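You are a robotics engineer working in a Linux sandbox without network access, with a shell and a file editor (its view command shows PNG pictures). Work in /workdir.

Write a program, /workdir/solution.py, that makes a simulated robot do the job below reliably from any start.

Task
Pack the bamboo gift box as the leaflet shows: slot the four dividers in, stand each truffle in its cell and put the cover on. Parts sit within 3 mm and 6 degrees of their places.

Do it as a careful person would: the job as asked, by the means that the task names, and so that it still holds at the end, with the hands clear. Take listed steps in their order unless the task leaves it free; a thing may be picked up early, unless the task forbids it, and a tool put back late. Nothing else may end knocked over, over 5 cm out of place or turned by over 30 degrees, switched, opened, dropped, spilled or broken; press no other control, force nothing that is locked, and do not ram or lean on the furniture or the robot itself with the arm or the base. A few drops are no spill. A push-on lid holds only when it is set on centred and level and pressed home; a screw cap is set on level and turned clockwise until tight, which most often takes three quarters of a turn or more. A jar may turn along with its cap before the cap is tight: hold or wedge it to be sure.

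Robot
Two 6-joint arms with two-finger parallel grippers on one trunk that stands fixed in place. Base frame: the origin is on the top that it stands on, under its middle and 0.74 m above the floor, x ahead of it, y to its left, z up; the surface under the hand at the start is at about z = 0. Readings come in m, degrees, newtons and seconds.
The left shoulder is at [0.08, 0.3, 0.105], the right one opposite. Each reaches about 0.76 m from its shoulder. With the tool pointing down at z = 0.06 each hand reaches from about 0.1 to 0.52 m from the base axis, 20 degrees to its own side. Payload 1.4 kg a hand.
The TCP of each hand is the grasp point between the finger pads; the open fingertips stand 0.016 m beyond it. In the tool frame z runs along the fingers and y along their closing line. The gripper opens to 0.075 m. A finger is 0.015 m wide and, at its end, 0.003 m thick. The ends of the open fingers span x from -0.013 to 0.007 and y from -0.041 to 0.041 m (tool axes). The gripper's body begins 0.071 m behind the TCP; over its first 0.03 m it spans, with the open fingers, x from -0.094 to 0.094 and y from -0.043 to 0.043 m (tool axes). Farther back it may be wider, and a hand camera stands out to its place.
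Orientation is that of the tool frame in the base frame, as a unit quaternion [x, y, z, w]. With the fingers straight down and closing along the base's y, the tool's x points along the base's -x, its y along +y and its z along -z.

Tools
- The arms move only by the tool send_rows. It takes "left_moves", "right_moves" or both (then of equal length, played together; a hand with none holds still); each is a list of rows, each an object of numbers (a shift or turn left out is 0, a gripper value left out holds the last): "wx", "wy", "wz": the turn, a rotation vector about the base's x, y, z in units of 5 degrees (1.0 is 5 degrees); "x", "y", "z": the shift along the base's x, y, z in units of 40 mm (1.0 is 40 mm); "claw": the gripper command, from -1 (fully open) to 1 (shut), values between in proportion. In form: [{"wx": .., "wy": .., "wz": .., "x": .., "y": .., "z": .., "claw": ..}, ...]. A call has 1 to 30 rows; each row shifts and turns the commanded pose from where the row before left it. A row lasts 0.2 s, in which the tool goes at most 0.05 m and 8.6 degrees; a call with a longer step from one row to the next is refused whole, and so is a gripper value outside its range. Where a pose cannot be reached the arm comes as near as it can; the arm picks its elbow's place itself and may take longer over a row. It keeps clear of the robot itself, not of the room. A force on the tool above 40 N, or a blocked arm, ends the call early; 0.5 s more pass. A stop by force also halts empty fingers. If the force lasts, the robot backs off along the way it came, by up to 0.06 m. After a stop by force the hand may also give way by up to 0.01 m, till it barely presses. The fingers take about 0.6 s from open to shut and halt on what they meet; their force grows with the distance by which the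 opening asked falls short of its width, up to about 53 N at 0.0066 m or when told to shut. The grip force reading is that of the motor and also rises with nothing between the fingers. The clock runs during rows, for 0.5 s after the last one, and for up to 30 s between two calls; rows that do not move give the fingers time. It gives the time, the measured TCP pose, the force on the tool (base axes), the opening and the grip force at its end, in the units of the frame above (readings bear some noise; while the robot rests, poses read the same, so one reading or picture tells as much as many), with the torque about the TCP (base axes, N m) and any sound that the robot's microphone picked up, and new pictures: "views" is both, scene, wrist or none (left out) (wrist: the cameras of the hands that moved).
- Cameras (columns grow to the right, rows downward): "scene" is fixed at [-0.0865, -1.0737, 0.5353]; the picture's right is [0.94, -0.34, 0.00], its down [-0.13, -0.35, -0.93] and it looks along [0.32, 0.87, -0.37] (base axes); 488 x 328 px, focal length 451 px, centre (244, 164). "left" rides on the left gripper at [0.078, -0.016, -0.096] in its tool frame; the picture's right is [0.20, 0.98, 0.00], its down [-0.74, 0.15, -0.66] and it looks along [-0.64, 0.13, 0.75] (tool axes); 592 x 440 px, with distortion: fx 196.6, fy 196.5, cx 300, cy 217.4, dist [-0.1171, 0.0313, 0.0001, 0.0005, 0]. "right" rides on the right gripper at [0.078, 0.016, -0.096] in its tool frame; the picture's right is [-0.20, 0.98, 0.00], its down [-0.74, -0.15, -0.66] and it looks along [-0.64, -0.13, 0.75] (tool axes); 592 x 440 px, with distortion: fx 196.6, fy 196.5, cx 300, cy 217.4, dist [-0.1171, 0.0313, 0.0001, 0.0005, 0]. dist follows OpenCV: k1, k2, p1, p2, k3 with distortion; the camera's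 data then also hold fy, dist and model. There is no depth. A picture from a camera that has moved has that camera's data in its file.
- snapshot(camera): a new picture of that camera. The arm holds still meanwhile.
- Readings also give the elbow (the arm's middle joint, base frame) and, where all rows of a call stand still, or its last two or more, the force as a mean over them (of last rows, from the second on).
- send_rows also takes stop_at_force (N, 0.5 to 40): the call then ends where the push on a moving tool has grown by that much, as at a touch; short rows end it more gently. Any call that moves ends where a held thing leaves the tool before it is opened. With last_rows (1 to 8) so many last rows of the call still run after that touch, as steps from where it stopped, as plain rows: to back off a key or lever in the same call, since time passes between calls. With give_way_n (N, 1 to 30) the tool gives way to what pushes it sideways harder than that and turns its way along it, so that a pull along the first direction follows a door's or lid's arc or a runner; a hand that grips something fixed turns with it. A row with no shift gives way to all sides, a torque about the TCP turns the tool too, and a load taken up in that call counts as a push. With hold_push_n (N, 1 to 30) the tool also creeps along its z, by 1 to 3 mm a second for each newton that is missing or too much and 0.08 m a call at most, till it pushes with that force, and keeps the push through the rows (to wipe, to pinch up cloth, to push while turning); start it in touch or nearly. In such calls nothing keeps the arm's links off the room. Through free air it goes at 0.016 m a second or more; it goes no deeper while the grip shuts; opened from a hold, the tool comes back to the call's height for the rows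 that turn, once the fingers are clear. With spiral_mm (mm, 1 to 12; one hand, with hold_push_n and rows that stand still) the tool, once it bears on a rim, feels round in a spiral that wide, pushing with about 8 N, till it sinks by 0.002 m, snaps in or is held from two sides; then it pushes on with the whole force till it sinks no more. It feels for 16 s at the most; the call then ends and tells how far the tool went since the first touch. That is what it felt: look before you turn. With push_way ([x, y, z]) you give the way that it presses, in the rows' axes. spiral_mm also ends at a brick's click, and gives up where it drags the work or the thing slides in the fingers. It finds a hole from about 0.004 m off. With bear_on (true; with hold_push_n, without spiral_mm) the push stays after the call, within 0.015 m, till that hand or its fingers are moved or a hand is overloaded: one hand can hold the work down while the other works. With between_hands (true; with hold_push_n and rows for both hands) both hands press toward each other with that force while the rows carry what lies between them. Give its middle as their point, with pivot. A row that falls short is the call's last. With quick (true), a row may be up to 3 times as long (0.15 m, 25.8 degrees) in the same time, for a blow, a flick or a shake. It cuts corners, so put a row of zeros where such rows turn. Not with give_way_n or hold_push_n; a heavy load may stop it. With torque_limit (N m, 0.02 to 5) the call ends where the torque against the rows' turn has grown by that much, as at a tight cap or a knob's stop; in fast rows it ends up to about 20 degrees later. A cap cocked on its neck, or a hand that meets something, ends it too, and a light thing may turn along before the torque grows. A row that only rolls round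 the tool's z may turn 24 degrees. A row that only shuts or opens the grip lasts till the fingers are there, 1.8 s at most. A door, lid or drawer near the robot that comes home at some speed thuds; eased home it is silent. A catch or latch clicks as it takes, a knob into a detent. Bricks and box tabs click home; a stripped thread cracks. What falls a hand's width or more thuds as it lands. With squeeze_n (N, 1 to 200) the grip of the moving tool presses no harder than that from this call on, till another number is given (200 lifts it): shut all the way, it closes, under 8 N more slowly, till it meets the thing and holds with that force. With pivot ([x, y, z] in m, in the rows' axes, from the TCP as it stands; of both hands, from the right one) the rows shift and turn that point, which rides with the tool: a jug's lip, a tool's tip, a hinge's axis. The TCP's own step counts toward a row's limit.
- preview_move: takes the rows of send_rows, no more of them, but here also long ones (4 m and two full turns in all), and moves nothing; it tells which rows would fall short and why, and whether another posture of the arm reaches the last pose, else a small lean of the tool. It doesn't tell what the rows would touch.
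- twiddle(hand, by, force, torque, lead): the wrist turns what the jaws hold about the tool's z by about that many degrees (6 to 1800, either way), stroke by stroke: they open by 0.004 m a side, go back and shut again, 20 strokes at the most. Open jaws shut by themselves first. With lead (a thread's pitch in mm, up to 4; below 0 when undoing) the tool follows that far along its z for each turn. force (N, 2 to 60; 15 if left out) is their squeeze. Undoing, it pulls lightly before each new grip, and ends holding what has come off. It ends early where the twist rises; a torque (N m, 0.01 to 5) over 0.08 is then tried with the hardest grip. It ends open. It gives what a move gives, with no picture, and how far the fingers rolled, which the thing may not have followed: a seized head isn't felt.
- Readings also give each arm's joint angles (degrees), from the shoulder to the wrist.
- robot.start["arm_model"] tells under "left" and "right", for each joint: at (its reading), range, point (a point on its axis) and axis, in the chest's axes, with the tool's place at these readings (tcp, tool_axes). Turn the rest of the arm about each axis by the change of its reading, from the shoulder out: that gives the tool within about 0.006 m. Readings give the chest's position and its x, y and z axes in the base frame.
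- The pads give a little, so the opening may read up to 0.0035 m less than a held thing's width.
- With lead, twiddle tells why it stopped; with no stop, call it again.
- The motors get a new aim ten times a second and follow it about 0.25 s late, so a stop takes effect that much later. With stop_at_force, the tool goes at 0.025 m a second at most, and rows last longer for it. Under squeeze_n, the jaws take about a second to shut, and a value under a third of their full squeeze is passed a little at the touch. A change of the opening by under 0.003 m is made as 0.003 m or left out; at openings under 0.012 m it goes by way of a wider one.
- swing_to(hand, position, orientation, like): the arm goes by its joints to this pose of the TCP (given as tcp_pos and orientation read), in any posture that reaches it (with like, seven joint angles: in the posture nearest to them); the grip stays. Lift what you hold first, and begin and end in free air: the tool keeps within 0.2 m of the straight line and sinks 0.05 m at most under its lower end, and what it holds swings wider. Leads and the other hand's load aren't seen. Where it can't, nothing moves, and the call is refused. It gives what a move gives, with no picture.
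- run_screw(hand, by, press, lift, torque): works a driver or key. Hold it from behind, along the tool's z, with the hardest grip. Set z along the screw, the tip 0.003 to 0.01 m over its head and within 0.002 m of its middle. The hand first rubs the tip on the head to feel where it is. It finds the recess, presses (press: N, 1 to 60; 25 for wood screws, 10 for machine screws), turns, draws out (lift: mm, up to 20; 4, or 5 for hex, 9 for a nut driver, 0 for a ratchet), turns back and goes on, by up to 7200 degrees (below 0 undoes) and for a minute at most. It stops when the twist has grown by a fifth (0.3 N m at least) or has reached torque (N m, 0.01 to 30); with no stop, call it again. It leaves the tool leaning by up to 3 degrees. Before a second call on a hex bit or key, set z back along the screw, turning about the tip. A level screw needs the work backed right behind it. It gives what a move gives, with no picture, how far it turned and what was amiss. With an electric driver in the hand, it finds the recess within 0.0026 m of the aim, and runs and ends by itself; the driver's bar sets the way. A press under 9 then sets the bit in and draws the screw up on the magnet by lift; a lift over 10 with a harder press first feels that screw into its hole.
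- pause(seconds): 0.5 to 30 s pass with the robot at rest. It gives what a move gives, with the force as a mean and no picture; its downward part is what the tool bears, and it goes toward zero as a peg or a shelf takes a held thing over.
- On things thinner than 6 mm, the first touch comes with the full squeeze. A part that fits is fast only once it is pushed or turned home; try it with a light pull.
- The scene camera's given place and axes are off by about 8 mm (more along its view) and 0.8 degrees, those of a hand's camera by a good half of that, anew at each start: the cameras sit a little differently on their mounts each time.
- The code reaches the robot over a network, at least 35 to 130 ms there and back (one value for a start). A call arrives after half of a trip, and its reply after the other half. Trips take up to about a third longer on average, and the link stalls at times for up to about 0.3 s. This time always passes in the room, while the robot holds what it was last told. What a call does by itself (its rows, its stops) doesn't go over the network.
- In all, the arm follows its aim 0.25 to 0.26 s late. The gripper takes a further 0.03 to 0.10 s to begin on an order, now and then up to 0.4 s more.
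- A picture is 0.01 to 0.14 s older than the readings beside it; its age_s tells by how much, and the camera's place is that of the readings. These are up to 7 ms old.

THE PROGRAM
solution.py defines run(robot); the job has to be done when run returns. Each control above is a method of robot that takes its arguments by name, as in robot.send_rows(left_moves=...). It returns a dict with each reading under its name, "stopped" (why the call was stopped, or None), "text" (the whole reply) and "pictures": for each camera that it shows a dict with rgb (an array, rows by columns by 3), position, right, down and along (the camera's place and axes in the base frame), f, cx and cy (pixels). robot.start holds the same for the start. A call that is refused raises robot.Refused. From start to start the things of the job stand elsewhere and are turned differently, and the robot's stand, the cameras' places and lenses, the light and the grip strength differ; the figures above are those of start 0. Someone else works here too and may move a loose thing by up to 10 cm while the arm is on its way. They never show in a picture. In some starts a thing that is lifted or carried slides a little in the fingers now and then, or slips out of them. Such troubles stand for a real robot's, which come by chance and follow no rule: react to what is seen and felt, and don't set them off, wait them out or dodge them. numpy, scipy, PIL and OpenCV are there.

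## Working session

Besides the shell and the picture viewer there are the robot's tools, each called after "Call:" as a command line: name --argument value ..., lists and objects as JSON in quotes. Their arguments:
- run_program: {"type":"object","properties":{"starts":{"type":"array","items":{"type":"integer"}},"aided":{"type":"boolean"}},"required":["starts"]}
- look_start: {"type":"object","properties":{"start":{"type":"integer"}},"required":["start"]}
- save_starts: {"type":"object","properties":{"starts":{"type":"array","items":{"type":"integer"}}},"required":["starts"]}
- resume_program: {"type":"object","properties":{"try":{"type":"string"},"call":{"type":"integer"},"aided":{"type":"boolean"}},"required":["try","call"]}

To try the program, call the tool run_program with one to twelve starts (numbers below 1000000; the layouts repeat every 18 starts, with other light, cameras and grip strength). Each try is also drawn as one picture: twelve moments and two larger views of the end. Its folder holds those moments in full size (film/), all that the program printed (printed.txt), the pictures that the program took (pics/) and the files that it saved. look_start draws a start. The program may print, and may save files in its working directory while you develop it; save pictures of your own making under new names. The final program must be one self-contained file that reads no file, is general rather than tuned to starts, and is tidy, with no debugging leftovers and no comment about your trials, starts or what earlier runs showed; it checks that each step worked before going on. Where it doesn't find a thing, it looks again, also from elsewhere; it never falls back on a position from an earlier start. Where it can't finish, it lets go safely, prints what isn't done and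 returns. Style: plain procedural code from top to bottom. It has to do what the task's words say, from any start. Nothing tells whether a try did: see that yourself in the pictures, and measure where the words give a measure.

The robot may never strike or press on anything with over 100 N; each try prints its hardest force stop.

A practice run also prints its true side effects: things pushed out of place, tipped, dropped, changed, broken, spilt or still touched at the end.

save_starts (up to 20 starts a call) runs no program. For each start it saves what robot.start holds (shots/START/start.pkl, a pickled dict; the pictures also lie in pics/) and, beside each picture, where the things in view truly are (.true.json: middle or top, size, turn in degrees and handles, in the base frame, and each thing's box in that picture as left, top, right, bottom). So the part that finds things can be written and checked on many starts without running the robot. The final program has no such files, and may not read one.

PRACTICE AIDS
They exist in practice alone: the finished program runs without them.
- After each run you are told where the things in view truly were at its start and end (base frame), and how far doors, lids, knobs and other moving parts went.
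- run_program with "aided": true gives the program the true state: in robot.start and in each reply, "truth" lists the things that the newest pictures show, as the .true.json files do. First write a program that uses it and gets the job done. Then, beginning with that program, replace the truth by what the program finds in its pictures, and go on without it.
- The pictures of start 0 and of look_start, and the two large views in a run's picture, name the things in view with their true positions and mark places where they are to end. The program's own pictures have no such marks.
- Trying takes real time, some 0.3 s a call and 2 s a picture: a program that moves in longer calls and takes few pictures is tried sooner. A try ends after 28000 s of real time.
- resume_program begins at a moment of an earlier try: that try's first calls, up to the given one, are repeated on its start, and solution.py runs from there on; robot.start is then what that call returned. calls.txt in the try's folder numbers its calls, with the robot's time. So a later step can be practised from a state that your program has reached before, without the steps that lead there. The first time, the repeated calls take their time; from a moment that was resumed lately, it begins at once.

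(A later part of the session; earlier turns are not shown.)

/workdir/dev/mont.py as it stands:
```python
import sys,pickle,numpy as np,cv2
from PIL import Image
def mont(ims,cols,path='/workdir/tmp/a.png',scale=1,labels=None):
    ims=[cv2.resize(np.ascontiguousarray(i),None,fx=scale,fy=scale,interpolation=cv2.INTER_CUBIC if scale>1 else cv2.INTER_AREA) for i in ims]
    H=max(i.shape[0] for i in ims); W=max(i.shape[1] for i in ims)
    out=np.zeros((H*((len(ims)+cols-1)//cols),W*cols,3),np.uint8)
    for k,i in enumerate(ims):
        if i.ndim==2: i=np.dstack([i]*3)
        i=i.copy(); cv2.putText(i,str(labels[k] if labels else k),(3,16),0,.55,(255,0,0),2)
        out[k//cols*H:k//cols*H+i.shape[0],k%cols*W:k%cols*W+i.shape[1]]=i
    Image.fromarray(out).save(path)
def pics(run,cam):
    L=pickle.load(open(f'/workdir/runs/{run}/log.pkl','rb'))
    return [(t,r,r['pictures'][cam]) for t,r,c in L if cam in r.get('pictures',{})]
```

```bash
cd /workdir/dev; cat p/j_pack* p/k_cover* p/m_main*; cat dbg.py; cat e8.py e9.py; cat an.py; cat build.py
```

```text
# ---------------------------------------------------------------- the truffles

CELLS = {(i, j): KINDS[abs(i) + abs(j)] for i in (-1, 0, 1) for j in (-1, 0, 1)}
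WIDE, NARROW, GENTLE_WIDTHS = 41 * MM, 31 * MM, np.array([23.3, 21, 18.5]) * MM
CELL_YAWS = np.array([quarter * 90 + extra for quarter in range(4) for extra in (-15, 0, 15)]) * DEG
YAWS = np.arange(0, 360, 15) * DEG
IN_HAND = np.array([-1.5, 0, 12.5]) * MM


def cell_middle(cell):
    return np.array([cell[0] * PITCH, cell[1] * PITCH, FLOOR + HALF_HEIGHT])


def cell_of(truffle):
    return tuple(int(k) for k in np.round(apply(inv(place_of("box")), truffle["middle"])[:2] / PITCH))


def forget(truffle):
    WORLD["loose"] = [one for one in WORLD["loose"] if one is not truffle]


def failures_at(truffle):
    return sum(norm(truffle["middle"] - place) < 20 * MM for place in WORLD["failed"])


def list_truffles(pictures):
    """Notes the truffles that are still to be packed, and the places where the table is bare."""
    found = [one for one in spot_truffles(pictures) if cell_of(one) not in WORLD["filled"]]
    found.sort(key=lambda one: 0.25 * failures_at(one) - one["score"])
    wanted = [kind for cell, kind in CELLS.items() if cell not in WORLD["filled"]]
    WORLD["loose"] = [one for kind in KINDS for one in [one for one in found if one["kind"] == kind][:wanted.count(kind)]]
    total = count = 0
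    for picture in pictures:
        camera = camera_of(picture)
        colours, good, places = from_above(picture, camera, 0, (0.3, 0), 0.3, 10 * MM)
        weight = good / norm(places - camera[:3, 3], axis=-1) ** 4
        total, count = total + weight * (colours.mean(-1) > 0.65) * (np.abs(hues(colours)[0]) < 0.15), count + weight
    WORLD["bare"] = places[cv2.erode(total / (count + 1), np.ones((7, 7)), borderValue=0) > 0.5]


def holds(leans, yaws, middle=IN_HAND):
    """Tool poses in a truffle's frame, for each lean and yaw."""
    return np.array([[pointing((0, 0, 0), yaw, lean) @ shift(*-middle) for yaw in yaws] for lean in leans])


def cell_costs(hand, cell, options):
    poses = place_of("box") @ shift(*cell_middle(cell)) @ options.reshape(-1, 4, 4)
    return awkwardness(hand, poses, from_over, NARROW).reshape(options.shape[:2])


def plan_pick(truffle, cell):
    """The hand and its pose in the truffle's frame: if it can be done, such that the truffle can go straight to its cell."""
    leans = np.array([50, 58, 66, -50] if is_lying(truffle["axis"]) else [-32, -24, -12, 0, 8, 16, 24, 30, 36]) * DEG
    options, pose = holds(leans, YAWS), along(truffle["axis"], truffle["middle"])
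    way, width = (from_over, NARROW) if in_box(truffle["middle"]) else (from_behind, WIDE)
    poses, costs = pose @ options.reshape(-1, 4, 4), []
    for hand in HANDS:
        cost = awkwardness(hand, poses, way, width, truffle, truffle["middle"][2] - 12 * MM)
        cost += 0.4 * (norm(way(poses) - tool_pose(hand), axis=(1, 2)) > 0.15)
        onward = np.minimum(cell_costs(hand, cell, holds(leans, CELL_YAWS)).min(1), 8)
        costs.append(cost.reshape(options.shape[:2]) + onward[:, None])
    costs = np.array(costs)
    for _ in range(120):
        at = easiest(costs, "take the %s truffle" % truffle["kind"])
        hand, hold = HANDS[at[0]], options[at[1:]]
        if can_get_to(hand, pose @ hold) and can_get_to(hand, way(pose @ hold)):
            return hand, pose @ hold, way, width
        costs[at] = np.inf
    raise Trouble("the robot is in its own way at the %s truffle" % truffle["kind"])


def see_again(hand, truffle, reach):
    """Brings a truffle's place up to date by a new picture; tells how far it lies from where it was thought to be."""
    picture = look(hand)
    seen = see_truffle(picture, truffle["kind"], truffle["middle"], reach)
    if not seen or seen["score"] < 1.1:
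        others = [one["middle"] for one in WORLD["loose"] if one is not truffle]
        near = [one for one in spot_truffles([picture]) if one["kind"] == truffle["kind"] and cell_of(one) not in WORLD["filled"]
                and all(norm(one["middle"] - other) > 25 * MM for other in others)]
        if not near:
            raise Trouble("a %s truffle isn't where it was" % truffle["kind"])
        seen = near[0]
    moved = seen["middle"] - truffle["middle"]
    truffle.update(seen)
    return moved


def pick_truffle(truffle, cell):
    """Takes the truffle; gives the hand, and the truffle's middle and axis in the tool's frame."""
    seen_by = None
    for _ in range(5):
        hand, grasp, way, width = plan_pick(truffle, cell)
        if seen_by == hand and off_by(hand, way(grasp)) < 30 * MM:
            break
        travel(hand, way(way(grasp)))
        grip(hand, width)
        move(hand, eased(hand, shift(z=12 * MM) @ way(grasp)), 3 * MM, 20 * MM)
        see_again(hand, truffle, 20 * MM)
        seen_by = hand
    for step in (way, np.copy):
        for _ in range(3):
            move(hand, step(grasp), MM, 8 * MM)
            moved = see_again(hand, truffle, 10 * MM)
            grasp = shift(*moved) @ grasp
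            if norm(moved) > 15 * MM:
                raise Trouble("a %s truffle has moved" % truffle["kind"])
            if off_by(hand, step(grasp)) < 2.2 * MM:
                break
    if off_by(hand, grasp) > 5 * MM:
        raise Trouble("the %s hand doesn't get to a truffle" % hand)
    to_tool = inv(tool_pose(hand))
    held = dict(kind=truffle["kind"], middle=apply(to_tool, truffle["middle"]) * [1, 0, 1], axis=to_tool[:3, :3] @ truffle["axis"])
    take(hand, "truffle", 17 * MM, 30 * MM, 2, GENTLE_WIDTHS)
    look(hand)
    move(hand, way(tool_pose(hand)), stride=10 * MM)
    forget(truffle)
    return hand, held


def lean_of(held):
    return np.arctan2(held["axis"][0], -held["axis"][2])


def dot_off(picture, cell):
    """How far the dot of the truffle that stands in a cell is from the cell's middle; nil if it doesn't show."""
    top = apply(place_of("box"), cell_middle(cell) + DOT * UP)
    patch = patch_at(picture, top)
    dot = dot_in(patch, CELLS[cell], top, 7 * MM)
    return np.zeros(2) if dot is None else (apply(inv(place_of("box")), at_height(patch, dot, top[2])) - cell_middle(cell))[:2]


def see_in_cell(picture, cell):
    """The truffle in a cell, or None, and how far it is from standing in the cell's middle."""
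    middle = apply(place_of("box"), cell_middle(cell))
    seen = see_truffle(picture, CELLS[cell], middle, 12 * MM)
    return seen, norm((seen["middle"] - middle)[:2]) if seen and tilt_of(seen["axis"]) < 10 * DEG else np.inf


def set_in_cell(hand, held, cell):
    """Stands the truffle in its cell, and shifts it till it is in the middle."""
    options = holds([lean_of(held)], CELL_YAWS, held["middle"])
    goal = shift(*cell_middle(cell)) @ options[easiest(cell_costs(hand, cell, options), "reach the cell")]
    travel(hand, place_of("box") @ goal)
    locate(hand, "box")
    close_in(hand, "box", shift(z=30 * MM) @ goal, 1.5 * MM)
    for _ in range(4):
        check_hold()
        close_in(hand, "box", shift(z=4 * MM) @ goal, 0.7 * MM, 6 * MM)
        move(hand, place_of("box") @ shift(z=-1.5 * MM) @ goal, stride=2 * MM)
        off = dot_off(locate(hand, "box"), cell)
        if norm(off) < 1.2 * MM:
            break
        goal[:2, 3] = (inv(place_of("box")) @ tool_pose(hand))[:2, 3] - off
    let_go(hand, NARROW)
    see_in_cell(locate(hand, "box"), cell)
    move(hand, from_over(tool_pose(hand)), stride=8 * MM)
    seen, off = see_in_cell(locate(hand, "box"), cell)
    if not seen:
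        raise Trouble("a %s truffle isn't to be seen in its cell" % held["kind"])
    if off < min(1.7 + 0.3 * failures_at(seen), 2.6) * MM:
        WORLD["filled"].add(cell)
    else:
        WORLD["failed"].append(seen["middle"])
        WORLD["loose"].insert(0, seen)


def set_aside(hand, held):
    """Stands the truffle on the bare table, where both hands can get at it."""
    spots = WORLD["bare"] + HALF_HEIGHT * UP
    far = np.maximum(*[radius_of(one, spots) for one in HANDS])
    spots = spots[np.argsort(10 * ramp(far, 0.4, 0.6) + 5 * ramp(room_at(spots), 80 * MM, 25 * MM) + 3 * ramp(spots[:, 0], 0.2, 0.1))]
    options = holds([np.clip(lean_of(held), -33 * DEG, 38 * DEG)], YAWS, held["middle"])[0]
    for spot in spots[:200:10]:
        poses = shift(*spot + 5 * MM * UP) @ options
        costs = awkwardness(hand, poses, from_over, WIDE)
        if np.isfinite(costs.min()) and can_get_to(hand, poses[costs.argmin()]):
            travel(hand, poses[costs.argmin()])
            look(hand)
            check_hold()
            move(hand, from_over(poses[costs.argmin()]), 2 * MM, 20 * MM)
            move(hand, poses[costs.argmin()], stride=5 * MM)
            look(hand)
            let_go(hand, WIDE)
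            look(hand)
            move(hand, eased(hand, from_behind(tool_pose(hand))), stride=10 * MM)
            WORLD["loose"].insert(0, dict(kind=held["kind"], middle=spot, axis=UP))
            return
    raise Trouble("there is no room to set a truffle down")


def check_cells():
    """Looks at all the cells with each hand; where neither shows a truffle in place, the cell counts as open again."""
    offs = []
    for hand in HANDS:
        picture = visit(hand, "box")
        offs.append([see_in_cell(picture, cell)[1] for cell in CELLS])
    WORLD["filled"] = {cell for cell, off in zip(CELLS, np.min(offs, 0)) if off < 2.8 * MM}


def put_truffle():
    """Brings one truffle to its cell, or to a place from which it can get there."""
    if not WORLD["loose"]:
        list_truffles(survey("left") + survey("right") + [visit("right", "box")])
    if not WORLD["loose"]:
        raise Trouble("no more truffles are to be found")
    truffle = min(WORLD["loose"], key=lambda one: (not in_box(one["middle"]), failures_at(one), "score" in one, one["middle"][1]))
    cells = [cell for cell, kind in CELLS.items() if kind == truffle["kind"] and cell not in WORLD["filled"]]
    cell = min(cells, key=lambda cell: (cell != cell_of(truffle), radius_of("right", apply(place_of("box"), cell_middle(cell)))))
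    try:
        hand, held = pick_truffle(truffle, cell)
        if cell_costs(hand, cell, holds([lean_of(held)], CELL_YAWS, held["middle"])).min() < 9:
            set_in_cell(hand, held, cell)
        else:
            set_aside(hand, held)
    except Trouble:
        WORLD["failed"].append(truffle["middle"])
        WORLD["loose"] = []
        raise
    if len(WORLD["filled"]) == len(CELLS):
        check_cells()
# ---------------------------------------------------------------- the cover

KNOB_GRIP, CARRY = 46 * MM, 0.125
COVER_CORNERS = np.array([(x, y, 0) for x in (-84, 84) for y in (-84, 84)]) * MM


def seats_for(hold):
    return np.array([shift(z=FLOOR, yaw=quarter * np.pi / 2) @ hold for quarter in range(4)])


def seat_costs(hand, hold):
    return awkwardness(hand, place_of("box") @ seats_for(hold), lambda poses: shift(z=45 * MM) @ poses, 30 * MM, "cover")


def held_cover(picture, hold):
    """The tool's pose in the frame of the cover that it holds."""
    check_hold()
    eye, pivot = ARMS[picture["hand"]]["eye"], adjoint(shift(z=KNOB_GRIP + 5 * MM))
    for scale in (1, 3):
        spread = pivot @ np.diag(scale * np.r_[[3 * MM] * 3, 3 * DEG, 3 * DEG, 5 * DEG]) ** 2 @ pivot.T
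        seen, support, _ = track(picture, inv(hold @ eye), COVER, spread)
        if support > 0.45:
            return inv(eye @ seen)
    raise Trouble("the cover isn't to be seen in the hand")


def lower_cover(hand, hold):
    """Lowers the cover that the hand holds over the walls of the box, watching that no corner stays behind."""
    quarter, = easiest(seat_costs(hand, hold), "reach the box with the cover")
    travel(hand, place_of("box") @ seats_for(hold)[quarter], CARRY)
    hold = held_cover(locate(hand, "box"), hold)
    for height, within in ((45, 2), (30, 1), (22, 0.7), (14, 1), (7, 2), (-0.5, 3)):
        picture = close_in(hand, "box", shift(z=height * MM) @ seats_for(hold)[quarter], within * MM, 6 * MM)
        hold = held_cover(picture, hold)
        if height < 20 and apply(tool_pose(hand) @ inv(hold), COVER_CORNERS)[:, 2].max() > FLOOR + (height + 5) * MM:
            raise Trouble("the cover doesn't go down over the box")


def put_cover():
    hand = min(HANDS, key=lambda one: radius_of(one, place_of("cover")[:3, 3]))
    visit(hand, "cover")
    options = np.array([pointing((0, 0, KNOB_GRIP), yaw, lean * DEG) @ shift(z=-16 * MM)
                        for lean in (0, 10, 18, 24, 30, 36) for yaw in YAWS])
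    costs = awkwardness(hand, place_of("cover") @ options, from_behind, WIDE, "cover", COVER_TOP)
    costs = [cost + seat_costs(hand, hold).min() if np.isfinite(cost) else cost for cost, hold in zip(costs, options)]
    hold = options[easiest(costs, "carry the cover to the box")]
    travel(hand, place_of("cover") @ from_behind(hold), 0.11)
    grip(hand, WIDE)
    close_in(hand, "cover", from_behind(hold), 2 * MM)
    close_in(hand, "cover", hold, 1.2 * MM, 6 * MM)
    take(hand, "cover", 8 * MM, 26 * MM, 25)
    look(hand)
    rise(hand, CARRY)
    hold = held_cover(look(hand), hold)
    tool, level = tool_pose(hand), place_of("cover") @ hold
    inward = around(hand, min(0.33, radius_of(hand, tool[:3, 3])), bearing_of(hand, tool[:3, 3]), CARRY)
    move(hand, shift(*(inward - level)[:3, 3]) @ level, stride=25 * MM)
    insist(lambda: lower_cover(hand, held_cover(look(hand), hold)), hand, CARRY)
    let_go(hand, WIDE)
    WORLD["covered"] = True
    move(hand, eased(hand, from_behind(tool_pose(hand))), stride=10 * MM)
    look(hand)
    rise(hand, CARRY)
# ---------------------------------------------------------------- the job

def look_around():
    pictures = {}
    for hand in HANDS:
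        pictures[hand] = survey(hand)
        find_fingertips(pictures[hand])
    find_leaflet(pictures["left"] + pictures["right"])
    for name in PLACES:
        if not any([study(pictures[hand], name) for hand in HANDS if hand == "left" or name == "box"]):
            raise Trouble("the %s is not to be found" % name)
    find_leaflet(pictures["left"] + pictures["right"])
    list_truffles(pictures["left"] + pictures["right"])


def keep_at(step, done, turns):
    """Repeats a step till its work is done; after trouble it lets go and starts the step afresh."""
    for _ in range(turns):
        try:
            step()
        except Trouble as trouble:
            print("Trouble:", trouble)
            give_back()
        if done():
            return
    raise Trouble("there was too much trouble")


def job():
    look_around()
    keep_at(put_divider, lambda: WORLD["slotted"] == 4, 7)
    keep_at(put_truffle, lambda: len(WORLD["filled"]) == len(CELLS), 20)
    keep_at(put_cover, lambda: WORLD["covered"], 4)
    for hand in HANDS:
        park(hand)
import pickle, time
np.set_printoptions(precision=1, suppress=True, linewidth=200)
LOG=[]
def show(x):
    x=np.asarray(x); x=untwist(x) if x.ndim==2 else x
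    return np.r_[x[:3]*1e3,x[3:]/DEG].round(1)
def keep(tag,hand,picture,**k):
    LOG.append(dict(tag=tag,hand=hand,pic={a:b for a,b in picture.items() if a not in('image','mask')},cam=links(hand)[7],tool=tool_pose(hand),width=ARMS[hand]['width'],truth=WORLD['truth'],angles=ARMS[hand]['angles'].copy(),time=WORLD['reply']['time_s'],call=len(CALLS)-1,world={a:__import__('copy').deepcopy(WORLD.get(a)) for a in('waiting','slotted','filled','loose','taken','leaflet','spread')},**k))
CALLS=[]
class Tap:
    def __init__(s,r): s.r=r; s.start=r.start; s.Refused=r.Refused; WORLD['truth']=r.start.get('truth'); CALLS.append(('start',{},r.start))
    def __getattr__(s,n):
        def f(**k):
            try: a=getattr(s.r,n)(**k)
            except s.r.Refused as e: CALLS.append((n,k,str(e))); raise
            if a.get('truth'): WORLD['truth']=a['truth']
            b=dict(a)
            if 'pictures' in b: b['pictures']={c:dict(p) for c,p in b['pictures'].items()}
            CALLS.append((n,k,b)); return a
        return f
def save():
    pickle.dump(LOG,open('log.pkl','wb')); pickle.dump(CALLS,open('calls.pkl','wb'))
def truths(name=None):
    for r in (WORLD['truth'],WORLD['robot'].start['truth']):
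        a=[t for t in r if name is None or name in t['name']]
        if a: return a
def spy():
    G=globals(); tr,lk,mv=track,look,move
    def track2(picture,guess,blocks,spread):
        r=tr(picture,guess,blocks,spread); OUT.write(f"   track n{len(blocks)} pic{picture.get('id')} sup {r[1]:.2f} innov {show(inv(guess)@r[0])}\n"); return r
    def look2(hand):
        p=lk(hand); p['id']=len(LOG); import sys; keep(sys._getframe(1).f_code.co_name+'<'+sys._getframe(2).f_code.co_name,hand,p,state=WORLD['state'].copy(),eye=ARMS[hand]['eye']); return p
    def move2(hand,goal,*a,**k):
        n=len(CALLS); r=mv(hand,goal,*a,**k); import sys
        OUT.write(f"t{r['time_s']} c{len(CALLS)-1} {sys._getframe(1).f_code.co_name} {hand} x{len(CALLS)-n} to {goal[:3,3]*1e3} miss {show(inv(tool_pose(hand))@goal)} F{r[hand+'_wrist_force']} w{r[hand+'_grip_width']*1e3:.1f} {r['stopped'] or ''} {'OOR' if 'out of reach' in r['text'] else ''}\n"); OUT.flush(); return r
    st=see_truffle
    def see2(picture,kind,near,*a,**k):
        r=st(picture,kind,near,*a,**k); import sys; who=sys._getframe(1).f_code.co_name
        if who!='spot_truffles':
            OUT.write(f"   {who} {kind} pic{picture.get('id')} "+(f"{r['middle']*1e3} d{(r['middle']-near)*1e3} tilt {tilt_of(r['axis'])/DEG:.0f} s{r['score']:.2f}" if r else 'None')+'\n')
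            LOG[picture['id']].setdefault('seen',[]).append((who,kind,near,r))
        return r
    gr=grip
    def grip2(hand,width,**k):
        gr(hand,width,**k); OUT.write(f"t{WORLD['reply']['time_s']} c{len(CALLS)-1} grip {hand} {width*1e3:.0f} -> {ARMS[hand]['width']*1e3:.1f} force {WORLD['reply'][hand+'_gripper_force']}\n")
    do,sc=dot_off,see_in_cell
    def do2(picture,cell):
        r=do(picture,cell); OUT.write(f"   dot_off {cell} pic{picture.get('id')} {r*1e3} true {true_off(cell)}\n"); return r
    def sc2(picture,cell):
        r=sc(picture,cell); OUT.write(f"   in_cell {cell} pic{picture.get('id')} off {r[1]*1e3:.1f} {(apply(inv(place_of('box')),r[0]['middle'])-cell_middle(cell))*1e3 if r[0] else None} true {true_off(cell)}\n"); return r
    G.update(dot_off=do2,see_in_cell=sc2)
    G.update(track=track2,look=look2,move=move2,see_truffle=see2,grip=grip2)
OUT=open('trace.txt','w')
def say(*a): print(*a); print('>>>',*a,file=OUT); OUT.flush()
def tpose(t):
    return shift(*t['centre'],t['yaw']*DEG)
def verdict(): print('done',WORLD['slotted'],len(WORLD['filled']),WORLD.get('covered'))
_print=print
def print(*a,**k):
    _print(*a,**k)
    if 'file' not in k: _print('>>>',*a,file=OUT); OUT.flush()
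def say(*a): print(*a)

def true_off(cell):
    T=WORLD['truth']
    if not T: return None
    b=[t for t in T if 'gift' in t['name']]; u=[t for t in T if 'truffle' in t['name']]
    if not b or not u: return None
    yaw=b[0]['yaw']*DEG; yaw=yaw_of(place_of('box'))+wrap(yaw-yaw_of(place_of('box')),np.pi/2)
    B=shift(*b[0]['centre'][:2],0,yaw); d=[apply(inv(B),t['centre'])-cell_middle(cell) for t in u]; k=np.argmin(norm(d,axis=1))
    return f"{d[k]*1e3} tilt {u[k].get('tilt')}"
def run(robot):
    set_up(Tap(robot)); spy()
    try: job()
    except Trouble as e: say('GAVE UP',e)
    finally: save()
    verdict()
def run(robot):
    set_up(Tap(robot)); spy()
    try:
        look_around(); keep_at(put_cover, lambda: WORLD["covered"], 1)
        for hand in HANDS: park(hand)
    except Trouble as e: say('GAVE UP',e)
    finally: save()
    verdict()
import sys,pickle,glob; sys.path.insert(0,'/workdir/dev')
from mont import mont
import numpy as np
np.set_printoptions(precision=1, suppress=True, linewidth=200)
for f in sorted(glob.glob('/workdir/dev/p/[a-y]_*.py')): exec(compile(open(f).read(),f,'exec'))
def log(run): return pickle.load(open(glob.glob(f'/workdir/runs/{run}*/log.pkl')[0],'rb'))
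def show(x):
    x=np.asarray(x); x=untwist(x) if x.ndim==2 else x
    return np.r_[x[:3]*1e3,x[3:]/DEG].round(1)
def crop(im,uv,r):
    u,v=np.round(uv).astype(int); return cv2.copyMakeBorder(im,200,200,200,200,0)[max(v+200-r,0):v+200+r,max(u+200-r,0):u+200+r]
class Pic(dict):
    def __missing__(s,k):
        if k=='image':
            if len(Pic.live)>20: Pic.live.pop(0).pop('image',None)
            m=s.get('mask'); prepare(s); Pic.live.append(s)
            if m is not None: s['mask']=m
            return s['image']
        if k=='mask': mask_hand(s); return s['mask']
        raise KeyError(k)
Pic.live=[]
def pad(x): return np.r_[x,np.zeros(SIZE-len(x))]
def load(run):
    """set the library up on a recorded run; returns the log with pictures in the library's form"""
    C=pickle.load(open(glob.glob(f'/workdir/runs/{run}*/calls.pkl')[0],'rb'))
    class R: start=C[0][2]
    set_up(R); L=log(run)
    for e in L:
        if 'pic' in e: e['pic']=Pic(e['pic'],hand=e['hand'],angles=e['angles'],width=e['width']); e['state']=pad(e['state'])
    return L
def masked(p,sc=1):
    im=(255*(p['rgb']/255.)**.7).astype(np.uint8); m=p['mask'].astype(np.uint8); im[m!=cv2.erode(m,np.ones((3,3)))]=(0,255,0); return im
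def scatter(x,y,c=None,W=240,H=200,xr=None,yr=None,t=''):
    im=np.full((H,W,3),255,np.uint8); xr=xr or (min(x),max(x)); yr=yr or (min(y),max(y))
    f=lambda a,b:(int((a-xr[0])/(xr[1]-xr[0])*(W-10)+5),int(H-5-(b-yr[0])/(yr[1]-yr[0])*(H-10)))
    cv2.line(im,f(xr[0],0),f(xr[1],0),(150,)*3); cv2.line(im,f(0,yr[0]),f(0,yr[1]),(150,)*3); im[0]=im[:,0]=0
    for i,(a,b) in enumerate(zip(x,y)): k=i/len(x) if c is None else c[i]; cv2.circle(im,f(a,b),2,(int(255*k),0,int(255*(1-k))),-1)
    cv2.putText(im,t+' y%.2f..%.2f'%yr,(30,12),0,.4,(0,0,0)); return im
import sys,glob
parts=[open('/workdir/dev/p/'+n+'.py').read().strip('\n') for n in sys.argv[1].split(',')]+[open('/workdir/dev/'+n+'.py').read().strip('\n') for n in sys.argv[2:]]
open('/workdir/solution.py','w').write('\n\n\n'.join(parts)+'\n')
```

```bash
cd /workdir/dev; ls -lt | head -20; tail -50 /workdir/solution.py; ls /workdir/runs | tail -8; cat /workdir/runs/027*/printed.txt | head -80
```

```text
total 100
-rw-r--r-- 1 agent agent 2132 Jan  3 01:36 an.py
drwxr-xr-x 2 agent agent 4096 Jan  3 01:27 p_025
-rw-r--r-- 1 agent agent  240 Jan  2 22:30 e9.py
-rw-r--r-- 1 agent agent 4424 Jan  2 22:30 dbg.py
-rw-r--r-- 1 agent agent 3166 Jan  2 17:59 plan_test.py
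-rwxr-xr-x 1 agent agent  100 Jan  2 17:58 mk
-rw-r--r-- 1 agent agent  137 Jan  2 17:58 e8.py
drwxr-xr-x 2 agent agent 4096 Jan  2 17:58 p
-rw-r--r-- 1 agent agent  867 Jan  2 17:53 e7.py
-rw-r--r-- 1 agent agent  853 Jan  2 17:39 e6.py
-rw-r--r-- 1 agent agent 2169 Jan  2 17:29 e5.py
-rw-r--r-- 1 agent agent 1503 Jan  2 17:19 mock.py
-rw-r--r-- 1 agent agent 1335 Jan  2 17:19 e4.py
-rw-r--r-- 1 agent agent 2630 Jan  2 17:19 aid.py
-rw-r--r-- 1 agent agent  246 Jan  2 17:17 build.py
-rw-r--r-- 1 agent agent 1324 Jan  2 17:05 e3.py
-rw-r--r-- 1 agent agent 5969 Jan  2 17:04 track.py
-rw-r--r-- 1 agent agent 2365 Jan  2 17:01 geo.py
-rw-r--r-- 1 agent agent  837 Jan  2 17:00 mont.py
def run(robot):
    def grip(w, rows=0, **k):
        r = robot.send_rows(right_moves=[{"claw": 1 - w / 37.5}] + [{"x": 0.0}] * rows, **k)
        return f"{r['right_grip_width']*1e3:.1f}/{r['right_gripper_force']}", r["time_s"]
    for name, start, w, sq in (("a", 31, 24.3, 1), ("b", 41, 24.3, 1), ("c", 31, 25, 1), ("d", 31, 25, 2),("e", 31, 23.5, 1), ("f", 41, 23.5, 1)):
        out = []
        for i in range(24):
            _, t0 = grip(start)
            a, t1 = grip(w, squeeze_n=sq)
            out.append(a)
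        print(name, start, w, sq, round(t1 - t0, 1), " ".join(out))
    grip(41)
024_start1
024_start7
025_start0
025_start1
025_start7
025_start8
026_start0
027_start0
a 31 24.3 1 0.9 24.5/3.4 24.5/4.3 24.8/2.5 24.5/4.4 24.1/3.7 25.5/1.1 25.2/2.5 24.5/2.9 25.2/2.3 24.5/3.3 24.5/3.7 24.8/2.3 24.5/3.7 24.8/2.5 24.5/3.1 25.2/2.2 24.5/3.4 24.5/3.8 24.8/2.1 24.5/3.8 24.1/4.1 24.8/2.9 24.5/3.5 24.1/4.0
b 41 24.3 1 1.6 24.1/5.0 24.1/5.4 25.5/1.3 24.1/4.4 25.5/0.7 24.1/4.1 24.1/5.2 24.1/4.9 24.1/4.6 24.1/5.2 24.1/5.6 24.1/4.9 24.1/5.6 24.1/6.0 24.1/5.8 24.1/6.2 25.2/1.1 24.1/4.2 24.1/5.0 24.1/4.4 24.1/5.3 24.1/5.5 24.1/5.3 25.2/1.4
c 31 25 1 0.9 24.8/2.2 24.5/3.5 24.8/2.3 24.5/3.5 24.5/3.8 24.8/2.4 24.5/3.5 24.1/4.3 25.5/0.7 24.1/4.8 25.5/0.4 24.8/2.1 24.5/3.4 24.5/4.3 24.8/2.4 24.5/3.5 24.1/4.4 24.8/2.1 24.5/3.6 24.1/5.0 24.8/2.9 24.5/4.1 24.1/4.9 24.8/2.8
d 31 25 2 0.8 24.5/3.8 24.5/4.7 23.8/6.8 24.5/3.6 24.8/2.4 24.5/4.0 25.2/2.2 24.5/3.4 24.5/4.8 24.8/2.2 25.2/1.6 24.8/2.9 24.5/3.7 24.8/2.3 25.2/1.8 24.8/3.4 24.5/4.3 24.8/2.9 24.5/3.8 24.5/4.3 24.8/2.6 24.5/3.7 24.5/4.4 24.8/3.0
e 31 23.5 1 1.0 24.5/4.2 24.5/4.4 24.8/2.4 24.5/3.5 24.5/4.5 24.8/2.0 24.5/3.4 24.1/4.2 24.8/3.1 24.5/3.5 25.2/2.0 24.5/3.6 24.5/4.1 24.8/1.9 25.2/1.4 24.8/3.0 24.5/4.1 24.8/2.7 24.5/3.9 24.5/4.7 25.5/1.0 25.2/2.3 24.5/3.5 24.5/3.8
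f 41 23.5 1 1.8 24.1/4.8 25.5/0.7 25.5/0.2 23.5/10.5 22.4/0.1 22.4/0.0 22.4/0.1 22.4/0.0 22.4/0.1 22.4/0.1 22.4/0.1 22.4/0.1 22.4/0.1 22.4/0.1 22.4/0.0 22.8/0.0 22.8/0.1 22.8/0.0 22.8/0.1 22.8/0.2 22.8/0.1 22.8/0.0 22.8/0.1 22.8/0.1
```

```bash
cd /workdir/tmp; cat lay.py; python lay.py | head -80; cat ../dev/mock.py; cat ../dev/plan_test.py
```

```text
import json,glob,numpy as np,cv2,pickle
LAY={}
for s in range(18):
    T=[]
    for f in glob.glob(f'/workdir/shots/{s}/pics/*.true.json'):
        for t in json.load(open(f))['things']:
            if not any(u['name']==t['name'] and np.allclose(u['centre'],t['centre'],atol=2e-3) for u in T): T.append(t)
    LAY[s]=T
if __name__=='__main__':
    ims=[]
    for s,T in LAY.items():
        im=np.full((330,440,3),235,np.uint8); f=lambda p:(int(220-p[1]*400),int(310-p[0]*400))
        for b in((.08,.3),(.08,-.3)):
            cv2.circle(im,f(b),8,(0,0,0),-1)
            for r in (.46,.54): cv2.circle(im,f(b),int(r*400),(180,180,180))
        cv2.circle(im,f((0,0)),22,(0,0,0))
        for t in T:
            c=t['centre']
            if 'truffle' in t['name']:
                col={'d':(20,30,60),'w':(255,255,255),'p':(150,100,255)}[t['name'][0]]
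                cv2.circle(im,f(c),5,col,-1); cv2.circle(im,f(c),5 if t['tilt']<10 else 8,(0,0,0) if t['tilt']<10 else (0,0,255) if t['tilt']>45 else (255,0,0))
            else:
                a=np.radians(t['yaw']); R=np.array([[np.cos(a),-np.sin(a)],[np.sin(a),np.cos(a)]])
                P=[f(c[:2]+R@(np.array(t['size'][:2])*k/2)) for k in((1,1),(1,-1),(-1,-1),(-1,1))]
                cv2.polylines(im,[np.array(P)],True,(0,90,160))
        cv2.putText(im,str(s)+' n%d'%sum('truffle' in t['name'] for t in T),(5,20),0,.6,(0,0,0)); im[0]=im[:,0]=0
        if T: ims.append(im)
        print(s,len(T),sorted(set(t['name'] for t in T))[-1:], [(t['tilt']) for t in T if 'truffle' in t['name'] and t['tilt']>3])
    while len(ims)%4: ims.append(ims[0]*0)
    cv2.imwrite('/workdir/tmp/lay.png',np.vstack([np.hstack(ims[i:i+4]) for i in range(0,len(ims),4)]))
0 16 ['white chocolate truffle'] [22]
1 16 ['white chocolate truffle'] []
2 16 ['white chocolate truffle'] [19]
3 16 ['white chocolate truffle'] [84]
4 16 ['white chocolate truffle'] []
5 0 [] []
6 16 ['white chocolate truffle'] []
7 16 ['white chocolate truffle'] []
8 16 ['white chocolate truffle'] [18]
9 0 [] []
10 16 ['white chocolate truffle'] []
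11 16 ['white chocolate truffle'] []
12 16 ['white chocolate truffle'] []
13 16 ['white chocolate truffle'] []
14 16 ['white chocolate truffle'] [21, 16]
15 16 ['white chocolate truffle'] []
16 0 [] []
17 16 ['white chocolate truffle'] []
# dry run: ideal arm, stale pictures; catches plain coding errors
import pickle,sys,os,numpy as np
from scipy.spatial.transform import Rotation as Rot
os.makedirs('/workdir/tmp/w',exist_ok=True); os.chdir('/workdir/tmp/w')
G={}; exec(compile(open('/workdir/solution.py').read(),'solution.py','exec'),G)
class R:
    class Refused(Exception): pass
    start=pickle.load(open('/workdir/runs/005_start3/log.pkl','rb'))[0][1]
    def __init__(s): s.r={k:v for k,v in s.start.items() if k!='pictures'}; s.r['text']=''
    def send_rows(s,left_moves=None,right_moves=None,**k):
        for h,rows in(('left',left_moves),('right',right_moves)):
            for w in rows or []:
                d=np.array([w.get(a,0) for a in'xyz'])*.04; t=np.array([w.get('w'+a,0) for a in'xyz'])*5
                assert np.linalg.norm(d)<=.05 and np.linalg.norm(t)<=8.6 and len(rows)<=30
                s.r[h+'_tcp_pos']=s.r[h+'_tcp_pos']+d; s.r[h+'_orientation']=(Rot.from_rotvec(t,degrees=True)*Rot.from_quat(s.r[h+'_orientation'])).as_quat()
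                if 'claw' in w: s.r[h+'_grip_width']=.0375*(1-w['claw'])
        return dict(s.r)
    def pause(s,**k): return dict(s.r)
    def preview_move(s,**k): return {'text':''}
    def snapshot(s,camera):
        p=dict(s.start['pictures'][camera])
        if camera!='scene':
            T=G['tool_reading'](s.r,camera)@G['ARMS'][camera]['mount']; p.update(position=T[:3,3],right=T[:3,0],down=T[:3,1],along=T[:3,2])
        return {'pictures':{camera:p}}
G['run'](R())
import sys,time; sys.path.insert(0,'/workdir/tmp')
exec(open('/workdir/dev/an.py').read())
from lay import LAY
def test(s,boxshift=(0,0)):
    T=LAY[s]; G=globals(); out=[]
    class R:
        class Refused(Exception): pass
        start=pickle.load(open(f'/workdir/shots/{s}/start.pkl','rb'))
        def __init__(s): s.r={k:v for k,v in s.start.items() if k!='pictures'}; s.r['text']=''; s.r['stopped']=None; s.n=0
        def send_rows(s,left_moves=None,right_moves=None,**k):
            s.n+=1
            for h,rows in(('left',left_moves),('right',right_moves)):
                for w in rows or []:
                    d=np.array([w.get(a,0) for a in'xyz'])*.04; t=np.array([w.get('w'+a,0) for a in'xyz'])*5
                    assert np.linalg.norm(d)<=.05 and np.linalg.norm(t)<=8.6 and len(rows)<=30
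                    s.r[h+'_tcp_pos']=s.r[h+'_tcp_pos']+d; s.r[h+'_orientation']=(Rotation.from_rotvec(t,degrees=True)*Rotation.from_quat(s.r[h+'_orientation'])).as_quat()
                    if 'claw' in w: s.r[h+'_grip_width']=.0375*(1-w['claw']) if w['claw']<1 else WORLD['taken']['least']+.002
            return dict(s.r)
        def preview_move(s,**k): return {'text':''}
    WORLD.clear(); r=R(); set_up(r); FRICTION[:]=0
    g=lambda n:[t for t in T if n in t['name']]
    b,c,D=g('gift')[0],g('cover')[0],g('notched')
    WORLD['state'][96:]=[*np.add(b['centre'][:2],boxshift),b['yaw']*DEG,*np.mean([d['centre'][:2] for d in D],0),D[0]['yaw']*DEG,*c['centre'][:2],c['yaw']*DEG]
    WORLD['leaflet']=shift(.525,0,0)@twist([0,0,0,0,25*DEG,0])
    WORLD['loose']=[dict(kind=t['name'].split()[0],middle=np.array(t['centre']),axis=axis_for(t['tilt']*DEG,t['yaw']*DEG),score=2) for t in g('truffle')]
    n=len(WORLD['loose']); P=np.stack(np.meshgrid(np.arange(.03,.5,.01),np.arange(-.3,.3,.01),0),-1).reshape(-1,3)
    for sl in g('slate'): P=P[np.abs(apply(inv(shift(*sl['centre'],sl['yaw']*DEG)),P)[:,:2]).max(1)>.125]
    WORLD['bare']=P; looks=[0]
    def lk(*a): looks[0]+=1
    def sa(h,t,r): lk(); t['score']=2; return np.zeros(3)
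    tk=G.setdefault('take0',take); lg=G.setdefault('let0',let_go)
    def desc(h): p=tool_pose(h); return '%d/%d'%(np.arccos(-p[2,2])/DEG,ARMS[h]['angles'][5]/DEG)
    def take2(h,*a): out.append(' '+h[0]+desc(h)); return tk(h,*a)
    def let2(h,w): out.append('>'+desc(h)+('' if WORLD['taken']['least']<.015 or in_box(dict(middle=tool_pose(h)[:3,3])) else '*')); return lg(h,w)
    G.update(look=lk,locate=lk,see_again=sa,see_in_cell=lambda p,c:dict(middle=cell_middle(c),axis=UP),held_cover=lambda p,h,s:h,take=take2,let_go=let2)
    t0=time.time()
    try:
        keep_at(put_divider, lambda: WORLD["slotted"] == 4, 1); out.append(' |')
        keep_at(put_truffle, lambda: len(WORLD["filled"]) == n or len(out)>70, 1); out.append(' |')
        keep_at(put_cover, lambda: WORLD.get("covered"), 1)
    except Trouble as e: out.append(' FAIL')
    return f'{s} calls{r.n} looks{looks[0]} {time.time()-t0:.0f}s'+''.join(out)
if __name__=='__main__':
    from multiprocessing import Pool
    with Pool(4) as p:
        for l in p.imap(test,[int(a) for a in sys.argv[1:]] or [s for s in LAY if LAY[s]]): print(l)
```

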